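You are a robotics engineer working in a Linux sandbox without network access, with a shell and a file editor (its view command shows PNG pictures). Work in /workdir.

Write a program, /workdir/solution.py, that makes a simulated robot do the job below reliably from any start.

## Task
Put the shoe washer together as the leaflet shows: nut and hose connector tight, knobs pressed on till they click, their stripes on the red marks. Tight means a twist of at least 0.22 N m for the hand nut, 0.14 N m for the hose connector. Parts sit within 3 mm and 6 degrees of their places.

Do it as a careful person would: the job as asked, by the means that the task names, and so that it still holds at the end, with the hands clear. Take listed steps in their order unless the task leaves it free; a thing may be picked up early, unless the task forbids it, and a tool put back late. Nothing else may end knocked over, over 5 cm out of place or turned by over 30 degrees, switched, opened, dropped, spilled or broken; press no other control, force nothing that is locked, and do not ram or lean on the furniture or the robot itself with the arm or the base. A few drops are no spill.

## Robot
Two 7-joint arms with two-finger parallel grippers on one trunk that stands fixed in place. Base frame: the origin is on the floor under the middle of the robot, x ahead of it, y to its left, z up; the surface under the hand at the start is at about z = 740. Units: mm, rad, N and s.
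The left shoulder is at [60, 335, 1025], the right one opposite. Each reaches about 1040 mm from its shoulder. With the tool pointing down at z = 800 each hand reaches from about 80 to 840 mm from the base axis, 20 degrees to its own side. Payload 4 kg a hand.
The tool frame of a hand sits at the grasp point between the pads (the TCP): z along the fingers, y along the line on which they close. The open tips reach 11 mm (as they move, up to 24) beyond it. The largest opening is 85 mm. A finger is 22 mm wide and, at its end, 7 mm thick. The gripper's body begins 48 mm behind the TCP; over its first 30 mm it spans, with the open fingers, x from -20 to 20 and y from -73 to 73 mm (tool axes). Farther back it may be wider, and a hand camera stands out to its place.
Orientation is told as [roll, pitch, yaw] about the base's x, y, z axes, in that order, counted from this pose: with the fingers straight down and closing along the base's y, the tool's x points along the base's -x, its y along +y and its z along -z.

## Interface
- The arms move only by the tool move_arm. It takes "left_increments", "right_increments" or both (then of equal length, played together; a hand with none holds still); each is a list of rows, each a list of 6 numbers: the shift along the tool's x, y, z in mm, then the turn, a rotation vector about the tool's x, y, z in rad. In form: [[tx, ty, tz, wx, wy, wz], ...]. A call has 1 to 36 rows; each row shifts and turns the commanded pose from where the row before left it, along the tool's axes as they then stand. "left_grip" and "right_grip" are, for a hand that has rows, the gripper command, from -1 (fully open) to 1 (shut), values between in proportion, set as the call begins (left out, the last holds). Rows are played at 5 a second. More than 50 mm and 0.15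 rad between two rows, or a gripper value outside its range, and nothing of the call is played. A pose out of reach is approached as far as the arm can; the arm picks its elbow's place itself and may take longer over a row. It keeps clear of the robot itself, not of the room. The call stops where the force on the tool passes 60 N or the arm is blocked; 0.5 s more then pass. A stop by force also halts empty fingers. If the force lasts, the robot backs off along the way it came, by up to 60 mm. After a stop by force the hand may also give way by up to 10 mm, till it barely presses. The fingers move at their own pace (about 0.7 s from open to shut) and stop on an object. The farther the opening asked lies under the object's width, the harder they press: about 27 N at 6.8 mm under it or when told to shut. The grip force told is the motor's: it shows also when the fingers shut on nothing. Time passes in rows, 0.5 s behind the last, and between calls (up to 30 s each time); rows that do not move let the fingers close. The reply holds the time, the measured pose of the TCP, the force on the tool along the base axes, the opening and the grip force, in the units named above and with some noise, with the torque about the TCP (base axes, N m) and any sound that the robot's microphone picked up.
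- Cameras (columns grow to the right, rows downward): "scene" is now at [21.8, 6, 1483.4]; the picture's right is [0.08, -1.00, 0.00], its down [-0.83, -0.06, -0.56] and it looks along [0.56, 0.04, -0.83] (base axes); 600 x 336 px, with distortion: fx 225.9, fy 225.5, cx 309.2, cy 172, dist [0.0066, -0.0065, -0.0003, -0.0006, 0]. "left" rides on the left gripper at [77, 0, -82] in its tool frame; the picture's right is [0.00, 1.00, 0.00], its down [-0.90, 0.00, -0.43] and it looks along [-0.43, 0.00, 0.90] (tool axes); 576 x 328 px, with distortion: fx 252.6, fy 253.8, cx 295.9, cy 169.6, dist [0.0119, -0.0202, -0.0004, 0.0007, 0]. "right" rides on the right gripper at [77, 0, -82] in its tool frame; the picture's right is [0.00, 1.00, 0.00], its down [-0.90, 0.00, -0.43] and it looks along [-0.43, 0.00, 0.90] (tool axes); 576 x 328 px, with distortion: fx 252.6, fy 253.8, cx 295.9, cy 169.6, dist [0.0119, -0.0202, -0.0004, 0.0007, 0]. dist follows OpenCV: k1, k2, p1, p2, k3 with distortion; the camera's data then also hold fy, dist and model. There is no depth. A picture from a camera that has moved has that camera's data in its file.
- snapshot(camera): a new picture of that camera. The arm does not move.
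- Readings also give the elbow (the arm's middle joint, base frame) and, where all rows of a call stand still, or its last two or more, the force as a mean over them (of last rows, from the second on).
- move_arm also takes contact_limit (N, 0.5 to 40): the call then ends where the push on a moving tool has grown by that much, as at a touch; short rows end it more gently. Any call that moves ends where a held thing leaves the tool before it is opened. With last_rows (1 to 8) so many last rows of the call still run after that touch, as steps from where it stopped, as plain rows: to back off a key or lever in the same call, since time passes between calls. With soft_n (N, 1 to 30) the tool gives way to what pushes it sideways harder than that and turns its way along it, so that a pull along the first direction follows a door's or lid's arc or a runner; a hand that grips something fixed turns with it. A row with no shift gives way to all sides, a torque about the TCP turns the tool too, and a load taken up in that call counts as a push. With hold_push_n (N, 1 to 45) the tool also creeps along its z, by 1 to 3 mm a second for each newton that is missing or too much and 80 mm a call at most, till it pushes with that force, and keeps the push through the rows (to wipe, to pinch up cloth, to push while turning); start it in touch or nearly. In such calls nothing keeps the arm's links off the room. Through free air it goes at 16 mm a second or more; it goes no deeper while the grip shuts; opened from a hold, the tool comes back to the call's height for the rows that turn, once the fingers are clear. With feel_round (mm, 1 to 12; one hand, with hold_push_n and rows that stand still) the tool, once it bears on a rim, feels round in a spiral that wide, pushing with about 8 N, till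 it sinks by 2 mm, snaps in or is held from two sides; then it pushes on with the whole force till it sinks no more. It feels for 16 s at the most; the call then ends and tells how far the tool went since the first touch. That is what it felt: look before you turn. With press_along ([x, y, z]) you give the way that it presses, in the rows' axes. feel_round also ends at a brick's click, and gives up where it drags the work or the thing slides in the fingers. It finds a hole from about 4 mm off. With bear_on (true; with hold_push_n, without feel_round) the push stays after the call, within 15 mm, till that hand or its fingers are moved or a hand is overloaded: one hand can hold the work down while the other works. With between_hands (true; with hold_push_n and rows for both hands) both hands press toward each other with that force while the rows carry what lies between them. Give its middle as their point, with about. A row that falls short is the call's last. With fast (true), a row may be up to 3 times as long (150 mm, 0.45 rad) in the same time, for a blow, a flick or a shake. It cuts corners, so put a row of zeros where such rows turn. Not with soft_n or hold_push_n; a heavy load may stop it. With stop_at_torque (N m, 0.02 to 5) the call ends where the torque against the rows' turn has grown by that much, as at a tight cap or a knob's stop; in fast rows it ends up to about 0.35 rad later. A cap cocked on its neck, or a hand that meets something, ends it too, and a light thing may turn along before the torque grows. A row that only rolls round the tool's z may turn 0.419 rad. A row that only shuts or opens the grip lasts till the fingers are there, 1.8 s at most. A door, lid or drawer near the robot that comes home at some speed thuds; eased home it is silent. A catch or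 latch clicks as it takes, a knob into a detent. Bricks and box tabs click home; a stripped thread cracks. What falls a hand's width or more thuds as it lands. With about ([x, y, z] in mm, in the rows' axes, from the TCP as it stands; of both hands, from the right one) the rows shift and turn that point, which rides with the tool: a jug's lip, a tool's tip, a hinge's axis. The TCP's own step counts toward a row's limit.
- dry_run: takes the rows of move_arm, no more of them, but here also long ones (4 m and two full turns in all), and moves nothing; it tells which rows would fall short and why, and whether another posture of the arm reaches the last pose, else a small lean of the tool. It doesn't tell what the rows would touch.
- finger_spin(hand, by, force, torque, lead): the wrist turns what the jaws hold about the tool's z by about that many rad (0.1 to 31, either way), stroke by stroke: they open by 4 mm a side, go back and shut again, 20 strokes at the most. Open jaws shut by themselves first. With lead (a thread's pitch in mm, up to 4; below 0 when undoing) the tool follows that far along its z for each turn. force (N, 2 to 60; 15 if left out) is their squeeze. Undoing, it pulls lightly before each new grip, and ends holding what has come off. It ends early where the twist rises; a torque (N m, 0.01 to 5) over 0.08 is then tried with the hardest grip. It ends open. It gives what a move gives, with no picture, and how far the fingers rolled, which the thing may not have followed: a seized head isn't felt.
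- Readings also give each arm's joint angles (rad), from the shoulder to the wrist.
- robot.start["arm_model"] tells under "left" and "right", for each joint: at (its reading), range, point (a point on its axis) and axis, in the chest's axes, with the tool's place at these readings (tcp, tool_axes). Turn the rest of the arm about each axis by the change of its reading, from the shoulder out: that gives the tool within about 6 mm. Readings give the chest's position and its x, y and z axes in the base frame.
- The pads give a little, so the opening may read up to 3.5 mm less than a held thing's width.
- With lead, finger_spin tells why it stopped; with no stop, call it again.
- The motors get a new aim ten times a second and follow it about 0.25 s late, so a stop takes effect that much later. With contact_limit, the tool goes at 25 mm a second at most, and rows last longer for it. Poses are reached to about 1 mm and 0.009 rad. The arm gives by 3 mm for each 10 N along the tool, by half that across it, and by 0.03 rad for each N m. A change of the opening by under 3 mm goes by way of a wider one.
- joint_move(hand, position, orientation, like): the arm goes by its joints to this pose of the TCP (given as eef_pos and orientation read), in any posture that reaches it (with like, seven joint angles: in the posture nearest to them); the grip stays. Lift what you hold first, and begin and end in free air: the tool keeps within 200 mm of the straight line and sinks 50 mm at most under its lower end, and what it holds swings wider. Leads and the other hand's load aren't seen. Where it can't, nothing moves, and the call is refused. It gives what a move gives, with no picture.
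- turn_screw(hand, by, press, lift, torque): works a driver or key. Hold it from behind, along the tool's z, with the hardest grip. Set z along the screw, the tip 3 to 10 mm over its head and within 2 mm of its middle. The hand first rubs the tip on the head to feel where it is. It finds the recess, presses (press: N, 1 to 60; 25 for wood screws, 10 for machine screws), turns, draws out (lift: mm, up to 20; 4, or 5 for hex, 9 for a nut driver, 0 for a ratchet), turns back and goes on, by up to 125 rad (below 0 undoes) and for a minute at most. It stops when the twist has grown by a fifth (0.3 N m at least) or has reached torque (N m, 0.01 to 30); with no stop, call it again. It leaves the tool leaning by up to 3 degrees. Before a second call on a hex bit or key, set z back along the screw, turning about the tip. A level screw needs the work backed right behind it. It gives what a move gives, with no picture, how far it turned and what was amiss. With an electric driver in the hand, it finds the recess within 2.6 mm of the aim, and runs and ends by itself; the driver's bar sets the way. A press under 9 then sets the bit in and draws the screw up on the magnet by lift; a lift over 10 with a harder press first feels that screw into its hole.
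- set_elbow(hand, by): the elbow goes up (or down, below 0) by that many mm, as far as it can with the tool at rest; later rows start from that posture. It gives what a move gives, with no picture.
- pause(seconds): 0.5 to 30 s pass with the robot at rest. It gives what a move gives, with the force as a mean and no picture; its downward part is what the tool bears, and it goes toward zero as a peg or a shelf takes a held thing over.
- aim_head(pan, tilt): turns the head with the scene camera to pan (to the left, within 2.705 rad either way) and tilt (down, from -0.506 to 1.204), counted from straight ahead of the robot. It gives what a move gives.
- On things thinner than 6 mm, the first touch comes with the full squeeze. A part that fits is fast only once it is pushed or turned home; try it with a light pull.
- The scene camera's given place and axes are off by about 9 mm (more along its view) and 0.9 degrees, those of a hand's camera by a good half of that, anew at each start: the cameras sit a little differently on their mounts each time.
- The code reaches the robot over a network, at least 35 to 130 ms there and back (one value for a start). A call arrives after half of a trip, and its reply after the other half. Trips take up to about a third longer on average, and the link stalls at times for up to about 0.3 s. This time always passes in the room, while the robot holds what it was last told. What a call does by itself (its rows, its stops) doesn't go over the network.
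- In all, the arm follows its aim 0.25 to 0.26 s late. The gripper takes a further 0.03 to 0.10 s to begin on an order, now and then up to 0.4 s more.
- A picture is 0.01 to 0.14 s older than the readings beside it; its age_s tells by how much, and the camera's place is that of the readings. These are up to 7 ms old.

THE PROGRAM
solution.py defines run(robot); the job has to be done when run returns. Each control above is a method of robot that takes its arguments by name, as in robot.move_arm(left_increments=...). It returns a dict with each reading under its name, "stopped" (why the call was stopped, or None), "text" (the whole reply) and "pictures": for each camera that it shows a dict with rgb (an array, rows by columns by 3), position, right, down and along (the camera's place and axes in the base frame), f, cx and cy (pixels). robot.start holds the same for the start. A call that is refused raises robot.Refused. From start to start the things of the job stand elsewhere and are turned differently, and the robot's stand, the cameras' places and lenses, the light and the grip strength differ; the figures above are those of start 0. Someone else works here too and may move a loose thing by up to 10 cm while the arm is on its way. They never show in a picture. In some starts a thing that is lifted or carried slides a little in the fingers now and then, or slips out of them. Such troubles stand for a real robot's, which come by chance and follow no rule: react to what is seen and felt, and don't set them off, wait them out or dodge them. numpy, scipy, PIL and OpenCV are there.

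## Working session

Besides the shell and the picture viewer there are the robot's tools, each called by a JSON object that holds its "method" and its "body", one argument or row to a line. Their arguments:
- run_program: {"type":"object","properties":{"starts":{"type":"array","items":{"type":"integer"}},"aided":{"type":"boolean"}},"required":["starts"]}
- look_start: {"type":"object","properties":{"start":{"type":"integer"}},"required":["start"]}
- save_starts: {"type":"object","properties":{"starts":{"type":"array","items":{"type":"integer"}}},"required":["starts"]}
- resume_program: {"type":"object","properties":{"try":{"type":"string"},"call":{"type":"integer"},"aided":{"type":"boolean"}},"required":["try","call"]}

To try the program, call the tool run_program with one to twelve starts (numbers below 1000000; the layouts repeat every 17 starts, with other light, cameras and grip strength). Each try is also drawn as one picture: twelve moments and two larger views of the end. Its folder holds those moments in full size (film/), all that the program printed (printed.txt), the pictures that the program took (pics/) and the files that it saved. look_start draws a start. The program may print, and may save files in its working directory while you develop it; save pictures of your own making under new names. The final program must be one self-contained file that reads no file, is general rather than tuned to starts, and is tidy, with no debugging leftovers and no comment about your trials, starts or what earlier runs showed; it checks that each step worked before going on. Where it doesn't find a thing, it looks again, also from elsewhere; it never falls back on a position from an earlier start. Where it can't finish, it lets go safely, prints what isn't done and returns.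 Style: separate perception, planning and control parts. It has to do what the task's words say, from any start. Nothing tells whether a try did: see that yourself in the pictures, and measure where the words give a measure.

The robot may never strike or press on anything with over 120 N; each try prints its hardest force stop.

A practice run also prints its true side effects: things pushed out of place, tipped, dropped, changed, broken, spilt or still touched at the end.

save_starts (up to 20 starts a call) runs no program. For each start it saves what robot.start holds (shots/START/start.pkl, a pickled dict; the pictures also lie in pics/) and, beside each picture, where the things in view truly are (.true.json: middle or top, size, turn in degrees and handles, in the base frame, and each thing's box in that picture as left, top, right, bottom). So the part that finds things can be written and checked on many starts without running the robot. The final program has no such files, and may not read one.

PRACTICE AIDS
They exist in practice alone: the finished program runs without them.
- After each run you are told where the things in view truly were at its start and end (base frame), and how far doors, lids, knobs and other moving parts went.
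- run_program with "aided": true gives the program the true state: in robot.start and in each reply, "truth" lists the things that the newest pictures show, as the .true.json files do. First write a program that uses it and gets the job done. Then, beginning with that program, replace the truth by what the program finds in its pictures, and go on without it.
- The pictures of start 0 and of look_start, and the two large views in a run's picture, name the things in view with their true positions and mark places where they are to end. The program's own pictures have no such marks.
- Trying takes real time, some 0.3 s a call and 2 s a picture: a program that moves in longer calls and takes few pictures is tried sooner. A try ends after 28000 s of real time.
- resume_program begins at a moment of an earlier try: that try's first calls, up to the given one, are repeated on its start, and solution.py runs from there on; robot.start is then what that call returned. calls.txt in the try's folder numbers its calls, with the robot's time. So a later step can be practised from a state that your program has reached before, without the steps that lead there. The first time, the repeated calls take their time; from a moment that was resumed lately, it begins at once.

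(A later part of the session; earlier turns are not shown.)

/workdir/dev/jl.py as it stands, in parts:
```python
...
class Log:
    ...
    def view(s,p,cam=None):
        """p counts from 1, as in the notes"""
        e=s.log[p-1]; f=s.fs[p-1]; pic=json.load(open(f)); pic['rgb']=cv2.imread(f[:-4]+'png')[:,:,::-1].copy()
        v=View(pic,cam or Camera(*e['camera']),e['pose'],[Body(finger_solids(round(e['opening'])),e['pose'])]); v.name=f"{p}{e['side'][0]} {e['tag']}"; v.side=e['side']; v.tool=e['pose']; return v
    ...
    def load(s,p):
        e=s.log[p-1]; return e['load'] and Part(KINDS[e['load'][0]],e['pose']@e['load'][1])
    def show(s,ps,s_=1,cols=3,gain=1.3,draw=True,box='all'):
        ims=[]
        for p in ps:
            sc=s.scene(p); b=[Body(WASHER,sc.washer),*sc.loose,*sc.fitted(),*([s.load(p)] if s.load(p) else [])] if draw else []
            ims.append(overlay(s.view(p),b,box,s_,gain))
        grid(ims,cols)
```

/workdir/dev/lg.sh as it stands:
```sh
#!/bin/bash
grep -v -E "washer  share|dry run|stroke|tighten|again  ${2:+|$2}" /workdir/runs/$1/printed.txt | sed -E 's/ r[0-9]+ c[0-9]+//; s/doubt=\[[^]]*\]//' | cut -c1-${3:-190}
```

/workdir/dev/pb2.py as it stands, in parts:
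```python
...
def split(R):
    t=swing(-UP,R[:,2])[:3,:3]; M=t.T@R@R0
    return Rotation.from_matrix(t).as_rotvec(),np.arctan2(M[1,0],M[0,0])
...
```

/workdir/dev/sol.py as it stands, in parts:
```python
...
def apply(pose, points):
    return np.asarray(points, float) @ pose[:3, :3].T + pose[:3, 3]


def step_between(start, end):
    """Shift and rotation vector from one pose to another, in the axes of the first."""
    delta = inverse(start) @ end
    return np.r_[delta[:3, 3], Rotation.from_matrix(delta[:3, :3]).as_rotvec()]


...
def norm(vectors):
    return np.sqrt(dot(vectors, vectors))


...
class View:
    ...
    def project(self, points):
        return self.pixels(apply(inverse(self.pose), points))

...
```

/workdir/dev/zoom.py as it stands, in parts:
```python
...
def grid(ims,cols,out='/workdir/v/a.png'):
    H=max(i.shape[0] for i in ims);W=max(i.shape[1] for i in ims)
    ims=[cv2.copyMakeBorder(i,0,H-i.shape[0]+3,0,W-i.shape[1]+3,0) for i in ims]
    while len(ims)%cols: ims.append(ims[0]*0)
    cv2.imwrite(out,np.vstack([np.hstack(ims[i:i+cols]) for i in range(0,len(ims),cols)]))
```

```bash
cd /workdir; for s in 1 7; do echo == $s; bash dev/lg.sh 027_start$s "lower|laid|found|washer|pull|^\.|^$" 200 | tail -n +8; done
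```

```text
== 1
t207 p25 ELBOW  sag=201.81 now=[203.10 -376.80 1419.10] q=[-0.27 0.37 -0.37 2.19 -0.37 0.83 2.29]
t213 p27 reassess knob @[294.0, -177.3, 740.0] yaw -153.7 lean 0 share=0.65 overlap=0.85 moved=[1.05 0.08]
t213 p27 HARNESS ram @[294.0, -177.3, 740.0] yaw -153.7 lean 0 L=67.00 n=7
t250 p27 shoved @[309.2, -154.5, 770.4] yaw -123.9 lean 160 F=[-1.60 -2.70 0.10]
t280 p29 reassess knob @[326.5, -126.1, 740.0] yaw -148.4 lean 0 share=0.76 overlap=0.86 moved=[5.28 0.09]
t280 p29 HARNESS READY @[326.5, -126.1, 740.0] yaw -148.4 lean 0 
t311 p29 shoved @[554.9, -187.6, 770.2] yaw -53.6 lean 160 F=[0.80 0.10 0.50]
t325 p31 reassess knob @[570.4, -163.7, 740.1] yaw 92.5 lean 0 share=0.78 overlap=0.89 moved=[9.50 0.07]
t340 p33 reassess knob @[326.8, -125.6, 740.0] yaw -146.9 lean 0 share=0.77 overlap=0.84 moved=[0.51 0.02]
t380 p33 shoved @[346.0, -166.9, 767.6] yaw -133.2 lean 140 F=[0.10 0.30 -1.10]
t408 p35 reassess knob @[380.2, -153.6, 740.0] yaw -120.6 lean 0 share=0.60 overlap=0.87 moved=[24.50 0.46]
Trying again: no knob could be gripped.
t419 p37 reassess knob @[380.3, -153.7, 740.1] yaw -135.0 lean 0 share=0.87 overlap=0.91 moved=[0.12 0.25]
t455 p37 shoved @[363.6, -161.6, 769.1] yaw 33.9 lean 140 F=[0.20 0.30 -0.70]
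t482 p39 reassess knob @[343.1, -141.2, 740.0] yaw -139.6 lean 0 share=0.61 overlap=0.86 moved=[8.44 0.08]
Trying again: no knob could be gripped.
t502 p39 plan knob @[333.4, -149.4, 767.4] yaw 40.4 lean 134 side=left cost=5.14 slant=46.00 opening=54.00 seat=[233.07 511.43 -0.02] way=rest
t502 p40 confirm knob @[343.0, -141.3, 740.0] yaw -140.2 lean 0 share=0.70 overlap=0.85 views=1.00 moved=[0.11 0.01 -0.00 0.00 0.00 -0.63]
t502 p40 no way @[333.2, -149.4, 857.4] yaw 39.8 lean 134 side=left q=[1.24 1.07 -0.38 1.07 0.94 1.66 -2.46]
t502 p40 no way @[333.2, -149.4, 857.4] yaw -140.2 lean 134 side=left q=[1.24 1.07 -0.38 1.07 0.94 1.66 -2.46]
Trying again: no way leads to the part.
t533 p42 reassess knob @[343.3, -141.5, 740.1] yaw -143.0 lean 0 share=0.70 overlap=0.87 moved=[0.44 0.05]
t572 p42 shoved @[338.1, -161.2, 769.9] yaw -139.7 lean 140 F=[-0.70 -0.30 0.90]
t602 p44 reassess knob @[372.5, -158.4, 740.1] yaw -136.1 lean 0 share=0.66 overlap=0.86 moved=[17.92 0.12]
Trying again: no knob could be gripped.
t614 p44 plan knob @[372.3, -169.0, 768.5] yaw -91.1 lean 143 side=right cost=3.78 slant=37.00 opening=54.00 seat=[70.40 -200.15 0.03] way=rest
t614 p45 confirm knob @[372.3, -158.4, 740.1] yaw -135.6 lean 0 share=0.80 overlap=0.89 views=1.00 moved=[0.10 -0.10 0.00 0.00 0.00 0.57]
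t622 p45 grip  blocked=False opening=31.90 width=32.00 F=[0.08 -0.12 0.19] M=[-0.04 0.03 0.00] off=[-0.20 -0.68 0.07 -0.04 0.39 -0.05]
t632 p46 held knob  slip=[0.28 0.33 0.17 -0.29 0.34 -0.34] slant=37.18 drop=0.00 w=31.90 q=[0.17 0.59 0.20 2.30 -2.01 0.59 -0.47]
t656 p48 reassess knob @[514.7, -183.9, 740.0] yaw -179.2 lean 0 share=0.75 overlap=0.87 moved=[0.73 0.03]
t662 p48 plan knob @[522.7, -183.8, 769.1] yaw 0.8 lean 153 side=right cost=1.94 slant=27.00 opening=54.00 seat=[190.00 100.00 235.00] way=click
t662 p49 confirm knob @[514.9, -184.0, 740.0] yaw -179.6 lean 0 share=0.80 overlap=0.91 views=1.00 moved=[-0.20 0.08 0.00 0.00 0.00 -0.43]
t671 p49 grip  blocked=False opening=32.10 width=32.00 F=[-0.12 -0.13 0.01] M=[0.03 0.01 0.01] off=[0.78 0.37 -0.63 0.13 0.30 0.04]
t685 p50 held knob  slip=[0.32 0.06 0.30 0.16 0.12 0.35] slant=26.59 drop=0.00 w=32.10 q=[0.72 0.78 -0.26 0.87 0.55 1.22 2.20]
t692 p50 HEARD  what=snap
t696 p51 seated knob  share=0.79 overlap=0.95 views=1.00 error=[-0.48 -0.06 -0.95 0.64]
t696 p51 HARNESS move wall brush @[535.8, 417.0, 748.8] yaw -91.6 lean 0 plans=0
harness setback no way leads to the part
t696 p51 HARNESS move wall brush @[535.8, 417.0, 748.8] yaw -91.6 lean 0 plans=0
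harness setback no way leads to the part
t696 p51 HARNESS move wall brush @[535.8, 417.0, 748.8] yaw -91.6 lean 0 plans=0
harness setback no way leads to the part
t696 p51 HARNESS move wall brush @[535.8, 417.0, 748.8] yaw -91.6 lean 0 plans=0
harness setback no way leads to the part
t696 p51 HARNESS READY @[535.8, 417.0, 748.8] yaw -91.6 lean 0 
t732 p51 shoved @[643.7, -300.4, 768.9] yaw -61.0 lean 180 F=[0.30 1.00 0.80]
t741 p53 reassess wall brush @[632.7, -448.5, 758.1] yaw -14.4 lean 92 share=0.71 overlap=0.83 moved=[94.29 0.07]
t757 p55 reassess wall brush @[536.4, 414.8, 749.3] yaw -89.2 lean 0 share=0.86 overlap=0.87 moved=[2.28 0.04]
t762 p55 plan wall brush @[540.5, 414.9, 928.0] yaw 0.8 lean 166 side=left cost=1.10 slant=14.00 opening=45.00 seat=[129.05 0.00 84.00] way=rail
t762 p56 confirm wall brush @[536.3, 415.6, 749.7] yaw -89.2 lean 0 share=0.93 overlap=0.55 views=1.00 moved=[-0.79 -0.05 0.41 -0.00 -0.00 -0.04]
t769 p56 grip  blocked=False opening=23.50 width=23.00 F=[0.03 0.06 0.18] M=[-0.03 -0.03 -0.02] off=[0.85 -0.33 -1.11 -0.10 0.21 -0.05]
t777 p57 held wall brush  slip=[-0.00 -0.00 0.00 -0.00 -0.00 0.00] slant=14.04 drop=0.00 w=22.90 q=[0.73 0.57 0.27 0.71 -0.02 1.66 -0.51]
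t800 p58 seated wall brush  share=0.91 overlap=0.82 views=0.60 error=[-0.64 0.55 0.19 0.03]
== 7
t134 p23 HARNESS move hose connector @[706.3, -144.4, 740.0] yaw -136.8 lean 0 plans=0
harness setback no way leads to the part
t134 p23 HARNESS move hose connector @[706.3, -144.4, 740.0] yaw -136.8 lean 0 plans=0
harness setback no way leads to the part
t134 p23 HARNESS ram @[706.3, -144.4, 740.0] yaw -136.8 lean 0 L=194.00 n=0
t134 p23 HARNESS ram @[706.3, -144.4, 740.0] yaw -136.8 lean 0 L=194.00 n=0
t134 p23 HARNESS ram @[706.3, -144.4, 740.0] yaw -136.8 lean 0 L=194.00 n=0
t134 p23 HARNESS READY @[706.3, -144.4, 740.0] yaw -136.8 lean 0 
t174 p23 plan hose connector @[706.3, -144.4, 766.4] yaw 13.2 lean 180 side=right cost=0.75 slant=0.00 opening=50.50 seat=[190.00 -100.00 235.00] way=screw
t174 p24 confirm hose connector @[706.9, -144.4, 740.0] yaw -133.4 lean 0 share=0.99 overlap=0.90 views=1.00 moved=[-0.51 0.42 0.00 -0.00 -0.00 3.34]
t181 p24 grip  blocked=False opening=28.80 width=28.50 F=[0.52 0.16 0.69] M=[0.04 -0.01 0.02] off=[0.36 -0.60 -0.87 -0.11 0.11 -0.31]
t189 p25 held hose connector  slip=[-0.00 -0.00 0.00 0.00 0.00 0.00] slant=0.29 drop=0.00 w=28.80 q=[0.44 0.58 0.07 1.11 -0.04 1.45 0.16]
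t192 p25 thread  low=-2.40 high=2.40 height=5.37
t265 p26 seated hose connector  share=0.98 overlap=0.77 views=1.00 error=[0.80 0.18 -1.20 0.39]
t265 p26 HARNESS move lint filter @[589.9, 367.9, 740.0] yaw -66.0 lean 0 plans=4
t280 p27 confirm lint filter @[591.7, 368.6, 740.0] yaw -66.1 lean 0 share=0.77 overlap=0.57 views=1.00 moved=[0.11 1.94 0.00 0.00 -0.00 -0.12]
t286 p27 grip  blocked=False opening=22.80 width=23.00 F=[0.20 0.16 -0.10] M=[0.01 -0.01 0.00] off=[0.25 -0.36 0.10 0.24 0.12 0.15]
t301 p28 held lint filter  slip=[-0.00 0.00 0.00 0.00 -0.00 -0.00] slant=44.12 drop=0.00 w=22.80 q=[-0.94 0.79 0.75 2.33 -1.30 1.30 -0.03]
t325 p30 reassess lint filter @[460.7, 503.1, 748.8] yaw 69.4 lean 89 share=0.85 overlap=0.69 moved=[2.44 0.03]
t325 p30 HARNESS ram @[460.7, 503.1, 748.8] yaw 69.4 lean 89 L=46.00 n=16
t338 p30 shoved @[378.9, 522.3, 769.5] yaw 78.6 lean 160 F=[-0.50 0.30 -0.40]
t354 p32 reassess lint filter @[452.7, 468.7, 742.0] yaw 74.0 lean 87 share=0.83 overlap=0.63 moved=[13.01 0.09]
t354 p32 HARNESS ram @[452.7, 468.7, 742.0] yaw 74.0 lean 87 L=16.00 n=19
t366 p32 shoved @[375.3, 511.2, 770.0] yaw 78.8 lean 160 F=[0.20 -1.10 0.30]
t382 p34 reassess lint filter @[452.3, 468.8, 751.5] yaw 81.7 lean 90 share=0.76 overlap=0.64 moved=[18.31 0.14]
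t382 p34 HARNESS READY @[452.3, 468.8, 751.5] yaw 81.7 lean 90 
t408 p34 shoved @[374.9, 527.4, 782.6] yaw 81.8 lean 123 F=[0.10 -0.70 -0.30]
t423 p36 reassess lint filter @[374.8, 531.6, 740.0] yaw -113.8 lean 0 share=0.43 overlap=0.12 moved=[86.66 2.98]
t433 p38 reassess lint filter @[456.6, 489.8, 742.7] yaw 61.7 lean 88 share=0.85 overlap=0.68 moved=[6.38 0.03]
t440 p38 plan lint filter @[302.7, 572.6, 767.0] yaw 151.6 lean 147 side=left cost=2.98 slant=33.15 opening=45.00 seat=[201.22 604.76 -0.09] way=rest
t440 p39 confirm lint filter @[456.9, 490.2, 752.4] yaw 61.7 lean 90 share=0.83 overlap=0.93 views=1.00 moved=[0.51 -9.71 0.31 -2.22 -0.05 -0.10]
t448 p39 grip  blocked=False opening=22.70 width=23.00 F=[0.00 -0.03 -0.05] M=[0.04 0.02 0.01] off=[-0.18 0.15 0.46 0.17 -0.31 0.00]
t463 p40 held lint filter  slip=[0.00 0.00 -0.00 -0.00 0.00 0.00] slant=54.77 drop=0.00 w=22.70 q=[-1.04 0.62 -0.07 1.73 -1.12 1.07 2.20]
t484 p42 reassess lint filter @[556.4, 592.3, 740.1] yaw -116.6 lean 0 share=0.89 overlap=0.95 moved=[1.30 0.03]
t486 p42 plan lint filter @[560.4, 590.9, 916.9] yaw -26.6 lean 180 side=left cost=0.32 slant=0.38 opening=45.00 seat=[0.00 134.05 84.00] way=rail
t486 p43 confirm lint filter @[556.4, 592.4, 740.1] yaw -116.9 lean 0 share=0.88 overlap=0.92 views=1.00 moved=[-0.09 0.03 0.00 -0.00 0.00 -0.32]
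t493 p43 grip  blocked=False opening=23.10 width=23.00 F=[0.05 0.02 0.24] M=[-0.01 0.03 -0.02] off=[-0.43 0.01 -0.29 -0.12 0.06 0.01]
t507 p44 held lint filter  slip=[-0.00 0.00 -0.00 0.00 0.00 0.00] slant=0.24 drop=0.00 w=23.10 q=[0.39 0.14 -0.25 1.32 0.03 1.68 -2.22]
t533 p45 seated lint filter  share=0.88 overlap=0.71 views=0.60 error=[0.37 -0.37 0.45 -0.77]
```

```bash
cd /workdir; grep -E "shove |washer  share|orient|STOP" runs/027_start1/printed.txt runs/027_start7/printed.txt | cut -c1-230; cd dev; export OMP_NUM_THREADS=1 OPENBLAS_NUM_THREADS=1; python3 - <<'E'
from jl import *
L=Log(27,1)
L.show([27,28,32,34,36,38,41,43,52],0.7,3)
E
```

```text
runs/027_start1/printed.txt:t124 r93 c80 p23 orient @[433.4, 11.3, 740.0] yaw 3.3 lean 0 share=0.94 mounts=[[-4.51 -2.74 -4.96 -0.51 0.35 -0.64] [-4.49 1.24 10.28 -0.43 -0.10 0.60]]
runs/027_start1/printed.txt:t243 r191 c117 p27 shove knob @[272.6, -209.2, 769.7] yaw -123.8 lean 160 side=left cost=0.17 stroke=[37.22 55.71 0.00] slant=20.05
runs/027_start1/printed.txt:t305 r245 c134 p29 shove knob @[517.9, -215.9, 769.7] yaw -53.5 lean 160 side=right cost=-1.70 stroke=[36.16 26.79 0.00] slant=20.05
runs/027_start1/printed.txt:t370 r305 c156 p33 shove knob @[292.0, -114.4, 768.3] yaw -133.3 lean 140 side=left cost=-0.00 stroke=[54.58 -51.44 0.00] slant=40.11
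runs/027_start1/printed.txt:t448 r370 c183 p37 shove knob @[408.5, -170.5, 768.3] yaw 34.0 lean 140 side=left cost=1.38 stroke=[-44.17 8.62 0.00] slant=40.11
runs/027_start1/printed.txt:t565 r466 c229 p42 shove knob @[310.0, -126.4, 768.3] yaw -139.9 lean 140 side=left cost=0.04 stroke=[29.01 -34.40 0.00] slant=40.11
runs/027_start1/printed.txt:t685 r623 c285 p50 washer  share=0.49 moved=[-0.86 6.67 -1.45] doubt=[0.08 0.29 0.09]
runs/027_start1/printed.txt:t685 r623 c285 p50 washer  share=0.94 moved=[-0.34 13.33 -3.48] doubt=[0.05 0.11 0.04]
runs/027_start1/printed.txt:t696 r635 c294 p51 washer  share=0.89 moved=[-0.05 0.09 0.08] doubt=[0.05 0.21 0.07]
runs/027_start1/printed.txt:t725 r664 c297 p51 shove wall brush @[591.2, -330.3, 768.4] yaw -61.3 lean 180 side=right cost=-2.40 stroke=[52.63 28.80 0.00] slant=0.00
runs/027_start1/printed.txt:t777 r707 c329 p57 washer  share=0.95 moved=[-1.32 0.22 0.07] doubt=[0.08 0.12 0.05]
runs/027_start1/printed.txt:t800 r731 c342 p58 washer  share=0.95 moved=[0.10 0.19 0.03] doubt=[0.09 0.11 0.04]
runs/027_start7/printed.txt:t134 r101 c83 p23 orient @[366.7, -14.9, 740.0] yaw 1.1 lean 0 share=0.94 mounts=[[-0.86 -2.69 2.02 -0.26 -0.14 0.10] [-2.52 1.47 -3.58 -0.16 -0.28 -0.34]]
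runs/027_start7/printed.txt:t189 r179 c97 p25 washer  share=0.89 moved=[-0.00 0.19 -0.02] doubt=[0.05 0.14 0.04]
runs/027_start7/printed.txt:t265 r261 c129 p26 washer  share=0.97 moved=[0.05 -0.43 -0.02] doubt=[0.06 0.10 0.03]
runs/027_start7/printed.txt:t331 r310 c159 p30 shove lint filter @[388.0, 567.7, 769.7] yaw 78.7 lean 160 side=left cost=0.17 stroke=[-8.97 -45.12 0.00] slant=20.05
runs/027_start7/printed.txt:t361 r331 c172 p32 shove lint filter @[377.9, 526.6, 769.7] yaw 78.7 lean 160 side=left cost=0.17 stroke=[-3.12 -15.69 0.00] slant=20.05
runs/027_start7/printed.txt:t401 r367 c185 p34 shove lint filter @[366.8, 471.7, 782.4] yaw 81.7 lean 123 side=left cost=-1.83 stroke=[8.66 59.37 0.00] slant=57.30
runs/027_start7/printed.txt:t507 r448 c244 p44 washer  share=0.95 moved=[0.05 -0.32 0.01] doubt=[0.08 0.08 0.04]
runs/027_start7/printed.txt:t533 r475 c259 p45 washer  share=0.94 moved=[-0.14 -0.78 0.04] doubt=[0.08 0.09 0.04]
```

View /workdir/v/a.png

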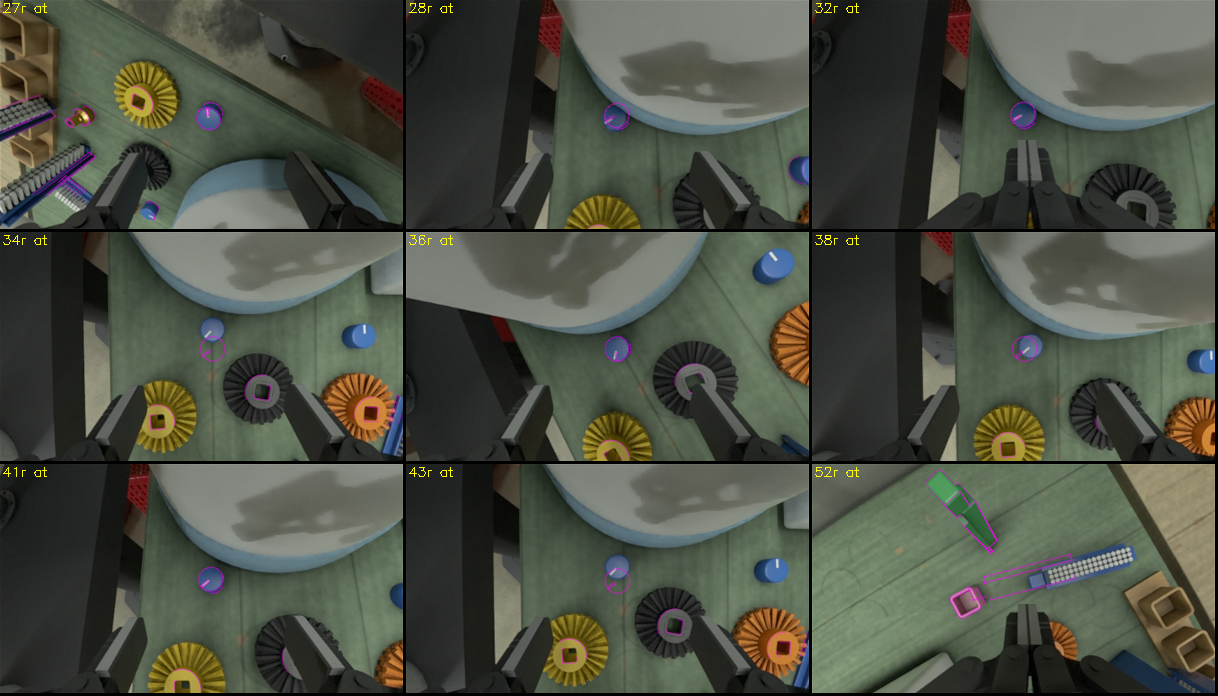

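```bash
cd /workdir/dev; export OMP_NUM_THREADS=1 OPENBLAS_NUM_THREADS=1; python3 - <<'E'
from jl import *
L=Log(27,1)
W0=L.log[25]['washer']; W1=L.log[-1]['washer']
ims=[]
for p in (26,27,28,29,30,31,32,33,34,35,36,38):
    v=L.view(p); im=np.clip(255*(v.rgb[...,::-1]/255.)**(1/1.3),0,255).astype(np.uint8).copy()
    for W,c in ((W0,(0,0,255)),(W1,(0,255,0))):
        a=np.arange(0,6.28,0.05)
        for q in v.project(apply(W,np.c_[159*np.cos(a),159*np.sin(a),0*a])):
            if np.all(abs(q)<2000): cv2.circle(im,tuple(int(round(x)) for x in q),1,c,-1)
    cv2.putText(im,str(p),(5,20),0,.7,(0,255,255),2); ims.append(cv2.resize(im,None,fx=.85,fy=.85))
grid(ims,3)
E
sed -n '/^105 /,/^165 /p' /workdir/runs/027_start1/calls.txt | tr '\n' '|'
```

```text
105 206.7 s set_elbow|106 206.8 s snapshot|107 207.1 s dry_run|108 212.7 s move_arm|109 212.8 s snapshot|110 217.2 s dry_run|111 225.0 s move_arm|112 229.8 s move_arm|113 230.1 s dry_run|114 238.0 s move_arm|115 243.2 s move_arm|116 244.8 s move_arm|117 246.8 s move_arm|118 250.3 s move_arm|119 251.3 s move_arm|120 253.1 s move_arm|121 253.5 s dry_run|122 261.3 s move_arm|123 265.9 s move_arm|124 266.0 s dry_run|125 272.6 s move_arm|126 272.7 s snapshot|127 273.1 s dry_run|128 279.7 s move_arm|129 279.8 s snapshot|130 293.6 s dry_run|131 301.4 s move_arm|132 305.0 s move_arm|133 306.8 s move_arm|134 308.8 s move_arm|135 311.2 s move_arm|136 312.2 s move_arm|137 314.0 s move_arm|138 314.3 s dry_run|139 321.7 s move_arm|140 321.8 s snapshot|141 322.1 s dry_run|142 325.4 s move_arm|143 325.5 s snapshot|144 327.6 s dry_run|145 334.2 s move_arm|146 334.3 s snapshot|147 334.6 s dry_run|148 340.4 s move_arm|149 340.5 s snapshot|150 347.5 s dry_run|151 355.1 s move_arm|152 355.3 s dry_run|153 363.1 s move_arm|154 370.3 s move_arm|155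 372.1 s move_arm|156 373.3 s move_arm|157 374.5 s move_arm|158 376.5 s move_arm|159 380.3 s move_arm|160 381.3 s move_arm|161 383.1 s move_arm|162 383.4 s dry_run|163 391.2 s move_arm|164 398.4 s move_arm|165 398.5 s dry_run|
```

View /workdir/v/a.png

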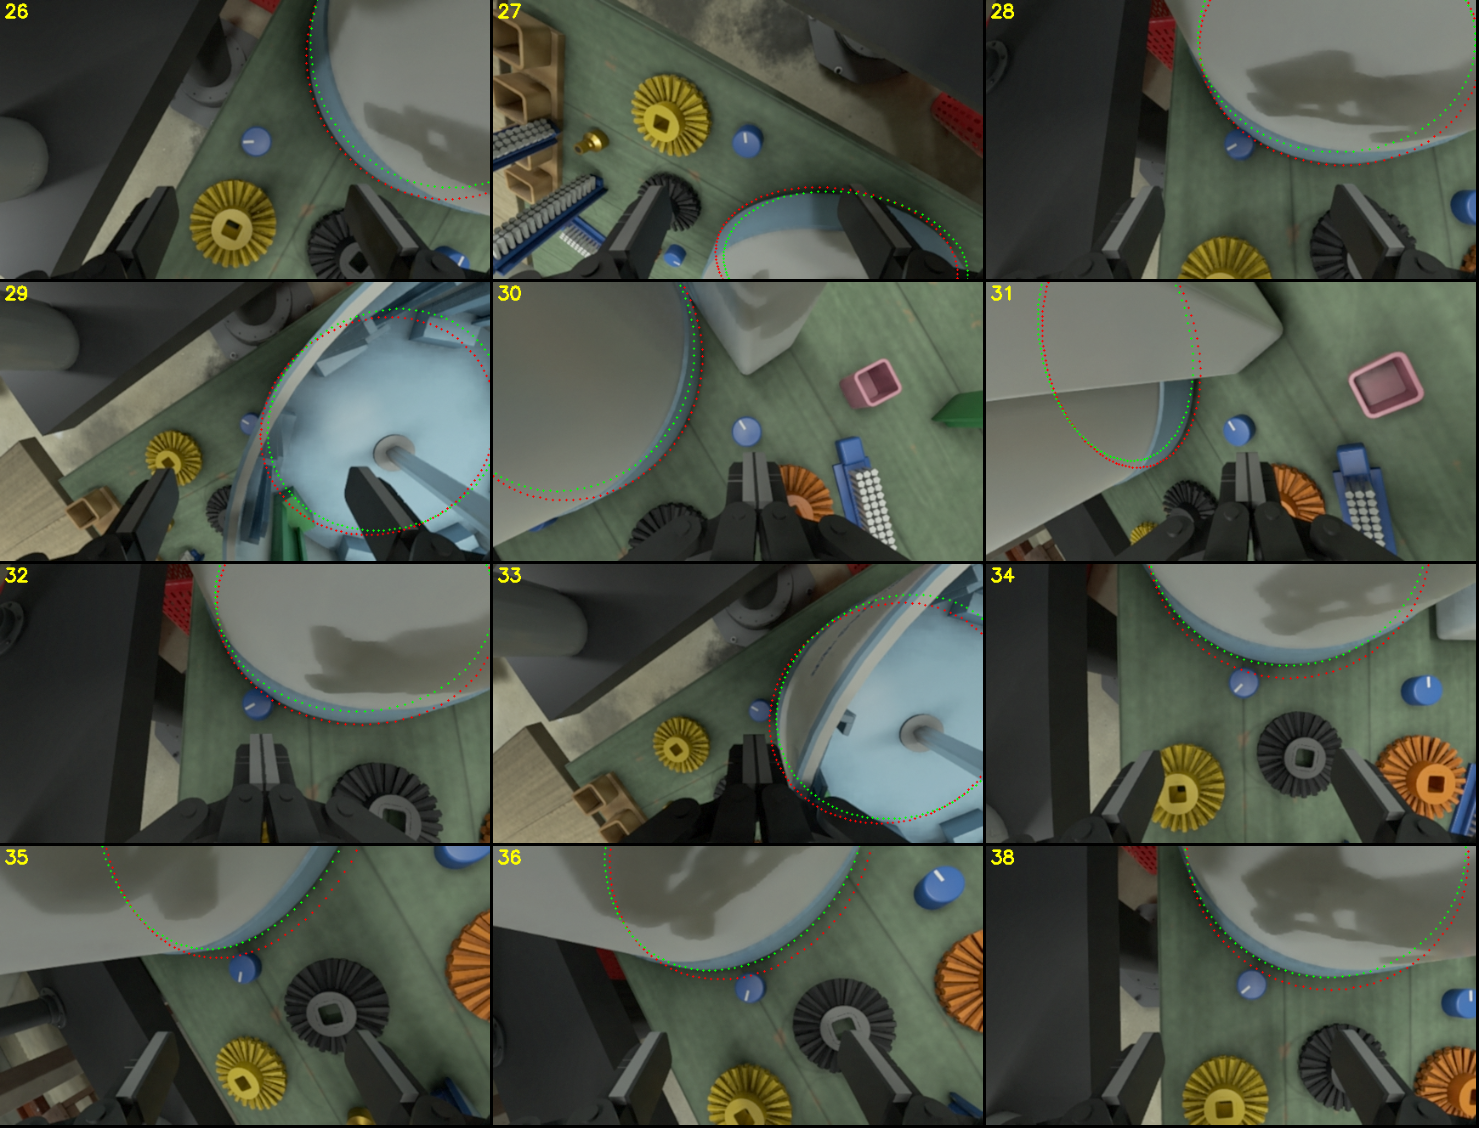

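```bash
cd /workdir; cat > solution.py <<'E'
def run(robot):
    r = robot.pause(seconds=0.5)
    print(r["text"][:900])
E
cd dev; export OMP_NUM_THREADS=1 OPENBLAS_NUM_THREADS=1; python3 - <<'E'
from jl import *
for d in sorted(glob.glob('/workdir/runs/02[036]*')+glob.glob('/workdir/runs/01[68]*')):
    try: log=pickle.load(open(d+'/log.pkl','rb'))
    except Exception as e: continue
    if len(log)<30: continue
    s=step_between(log[24]['washer'],log[-1]['washer']); print(d.split('/')[-1],round(norm(s[:2]),1),round(np.degrees(s[5]),1),end=' | ')
E
```

```text
016_start20 0.0 0.0 | 016_start21 0.0 0.0 | 016_start22 0.0 0.0 | 016_start23 0.0 0.0 | 016_start24 0.0 0.0 | 016_start25 0.0 0.0 | 016_start27 0.0 0.0 | 016_start29 0.5 -0.0 | 016_start31 0.6 0.0 | 018_start100 0.0 0.0 | 018_start101 0.0 0.0 | 018_start102 0.0 0.0 | 018_start103 0.0 0.0 | 018_start104 0.0 0.0 | 018_start111 0.0 0.0 | 018_start113 0.0 0.0 | 018_start115 0.0 0.0 | 020_start205 0.1 -0.0 | 020_start206 0.0 0.0 | 020_start207 0.0 0.0 | 020_start208 0.0 0.0 | 020_start209 0.0 0.0 | 020_start210 0.0 0.0 | 020_start211 0.0 0.0 | 020_start215 0.0 0.0 | 023_start216 1.3 0.1 | 023_start217 0.0 0.0 | 023_start218 0.0 0.0 | 023_start219 0.0 0.0 | 023_start220 0.0 0.0 | 023_start221 0.0 0.0 | 023_start222 0.0 0.0 | 023_start223 0.0 0.0 | 026_start224 0.4 0.0 | 026_start225 0.0 0.0 | 026_start226 0.2 -0.0 | 026_start227 0.0 0.0 | 026_start228 0.0 0.0 | 026_start229 1.2 0.0 | 026_start230 0.0 0.0 | 026_start231 0.2 -0.0 | 026_start232 0.9 0.2 | 
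```

{"method": "resume_program", "body": {
  "try": "027_start1",
  "call": 161
}}

```text
start 1: the program ran to its end; ended at 384 s after 1 calls; force stops 0; side effects: none; picture: runs/028_start1/film.png
truly, at the start (base frame, mm): shoe washer middle [465.0, 13.0, 863.0], turned -87.0 degrees; wall brush middle [424.0, 521.0, 825.0], turned 51.0 degrees; wall brush middle [676.0, 422.0, 825.0], turned -35.0 degrees; lint filter middle [622.0, 351.0, 825.0], turned 118.0 degrees; wall brush middle [536.0, 415.0, 835.0], turned -90.0 degrees; wall brush middle [482.0, -349.0, 825.0], turned -79.0 degrees; wall brush middle [419.0, -416.0, 835.0], turned -125.0 degrees; lint filter middle [774.0, -263.0, 825.0], turned 13.0 degrees; wall brush middle [636.0, -308.0, 756.0], turned -16.0 degrees; wash disc middle [345.0, 289.0, 755.0], turned 88.0 degrees; black brush ring middle [440.0, -230.0, 755.0], turned -101.0 degrees; spindle spacer middle [583.0, 252.0, 748.0], turned 153.0 degrees; orange brush ring middle [569.0, -258.0, 755.0], turned -94.0 degrees; spindle spacer middle [456.0, 263.0, 748.0], turned -77.0 degrees; yellow brush ring middle [314.0, -264.0, 755.0], turned -87.0 degrees; soap cup middle [702.0, -188.0, 758.0], turned 177.0 degrees
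truly, at the end (base frame, mm): shoe washer middle [463.0, 24.0, 863.0], turned -90.0 degrees; wall brush middle [424.0, 521.0, 825.0], turned 51.0 degrees; wall brush middle [676.0, 422.0, 825.0], turned -35.0 degrees; lint filter middle [622.0, 351.0, 825.0], turned 118.0 degrees; wall brush middle [536.0, 415.0, 835.0], turned -90.0 degrees; wall brush middle [482.0, -349.0, 825.0], turned -79.0 degrees; wall brush middle [419.0, -416.0, 835.0], turned -125.0 degrees; lint filter middle [774.0, -263.0, 825.0], turned 13.0 degrees; wall brush middle [636.0, -308.0, 756.0], turned -16.0 degrees; wash disc middle [345.0, 289.0, 755.0], turned 88.0 degrees; black brush ring middle [440.0, -230.0, 755.0], turned -101.0 degrees; spindle spacer middle [583.0, 252.0, 748.0], turned 153.0 degrees; orange brush ring middle [569.0, -258.0, 755.0], turned -94.0 degrees; spindle spacer middle [456.0, 263.0, 748.0], turned -77.0 degrees; yellow brush ring middle [314.0, -264.0, 755.0], turned -87.0 degrees; soap cup middle [702.0, -188.0, 758.0], turned 177.0 degrees
time: 384.2
left_eef_pos: [341.9, -162.6, 857.9]
left_orientation: [-0.007, -0.7, 0.817]
left_ft_force: [0.1, 0.5, -0.4]
left_mean force: [0.23, 0.19, -0.05]
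left_wrist_torque: [0.04, 0.0, 0.02]
left_opening: 0.0
left_grasp_force: 22.9
left_joint angles: [1.216, 1.096, -0.344, 0.935, 0.826, 1.667, 0.728]
left_elbow: [196.1, -20.3, 1218.9]
right_eef_pos: [378.6, -605.7, 1120.9]
right_orientation: [0.002, 0.203, -3.138]
right_ft_force: [-0.2, 0.4, 0.1]
right_mean force: [-0.12, 0.09, -0.05]
right_wrist_torque: [0.0, 0.03, 0.0]
right_opening: 0.0
right_grasp_force: 32.6
right_joint angles: [-0.766, 0.147, 0.07, 1.478, -0.161, 1.381, 0.857]
right_elbow: [102.6, -376.9, 1442.9]
chest position: [-0.1, 0.1, 1024.8]
chest axes: [[1.0, 0.0, 0.0], [0.0, 1.0, 0.0], [0.0, 0.0, 1.0]]
head pan, tilt: [0.108, 0.962]
```

```bash
cd /workdir; cat solution.py
```

```text
def run(robot):
    r = robot.pause(seconds=0.5)
    print(r["text"][:900])
```

{"method": "resume_program", "body": {
  "try": "027_start1",
  "call": 154
}}

```text
start 1: the program ran to its end; ended at 371 s after 1 calls; force stops 0; side effects: none; picture: runs/029_start1/film.png
truly, at the start (base frame, mm): shoe washer middle [465.0, 13.0, 863.0], turned -87.0 degrees; wall brush middle [424.0, 521.0, 825.0], turned 51.0 degrees; wall brush middle [676.0, 422.0, 825.0], turned -35.0 degrees; lint filter middle [622.0, 351.0, 825.0], turned 118.0 degrees; wall brush middle [536.0, 415.0, 835.0], turned -90.0 degrees; wall brush middle [482.0, -349.0, 825.0], turned -79.0 degrees; wall brush middle [419.0, -416.0, 835.0], turned -125.0 degrees; lint filter middle [774.0, -263.0, 825.0], turned 13.0 degrees; wall brush middle [636.0, -308.0, 756.0], turned -16.0 degrees; wash disc middle [345.0, 289.0, 755.0], turned 88.0 degrees; black brush ring middle [440.0, -230.0, 755.0], turned -101.0 degrees; spindle spacer middle [583.0, 252.0, 748.0],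 turned 153.0 degrees; orange brush ring middle [569.0, -258.0, 755.0], turned -94.0 degrees; spindle spacer middle [456.0, 263.0, 748.0], turned -77.0 degrees; yellow brush ring middle [314.0, -264.0, 755.0], turned -87.0 degrees; soap cup middle [702.0, -188.0, 758.0], turned 177.0 degrees
truly, at the end (base frame, mm): shoe washer middle [463.0, 24.0, 863.0], turned -90.0 degrees; wall brush middle [424.0, 521.0, 825.0], turned 51.0 degrees; wall brush middle [676.0, 422.0, 825.0], turned -35.0 degrees; lint filter middle [622.0, 351.0, 825.0], turned 118.0 degrees; wall brush middle [536.0, 415.0, 835.0], turned -90.0 degrees; wall brush middle [482.0, -349.0, 825.0], turned -79.0 degrees; wall brush middle [419.0, -416.0, 835.0], turned -125.0 degrees; lint filter middle [774.0, -263.0, 825.0], turned 13.0 degrees; wall brush middle [636.0, -308.0, 756.0], turned -16.0 degrees; wash disc middle [345.0, 289.0, 755.0], turned 88.0 degrees; black brush ring middle [440.0, -230.0, 755.0], turned -101.0 degrees; spindle spacer middle [583.0, 252.0, 748.0], turned 153.0 degrees; orange brush ring middle [569.0, -258.0, 755.0], turned -94.0 degrees; spindle spacer middle [456.0, 263.0, 748.0], turned -77.0 degrees; yellow brush ring middle [314.0, -264.0, 755.0], turned -87.0 degrees; soap cup middle [702.0, -188.0, 758.0], turned 177.0 degrees
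time: 371.4
left_eef_pos: [293.0, -114.5, 859.3]
left_orientation: [-0.005, -0.703, 0.822]
left_ft_force: [1.0, -0.3, -0.5]
left_mean force: [0.04, 0.16, -0.12]
left_wrist_torque: [0.03, 0.02, -0.01]
left_opening: 0.0
left_grasp_force: 23.6
left_joint angles: [1.216, 0.981, -0.4, 1.227, 0.803, 1.593, 0.543]
left_elbow: [187.4, 7.6, 1259.8]
right_eef_pos: [378.6, -605.7, 1120.9]
right_orientation: [0.002, 0.203, -3.138]
right_ft_force: [0.4, -0.8, 0.0]
right_mean force: [-0.07, 0.13, 0.03]
right_wrist_torque: [-0.01, 0.01, -0.01]
right_opening: 0.0
right_grasp_force: 32.6
right_joint angles: [-0.766, 0.147, 0.07, 1.478, -0.161, 1.381, 0.857]
right_elbow: [102.6, -376.9, 1442.9]
chest position: [-0.1, 0.1, 1024.8]
chest axes: [[1.0, 0.0, 0.0], [0.0, 1.0, 0.0], [0.0, 0.0, 1.0]]
head pan, tilt: [0.108, 0.962]
```

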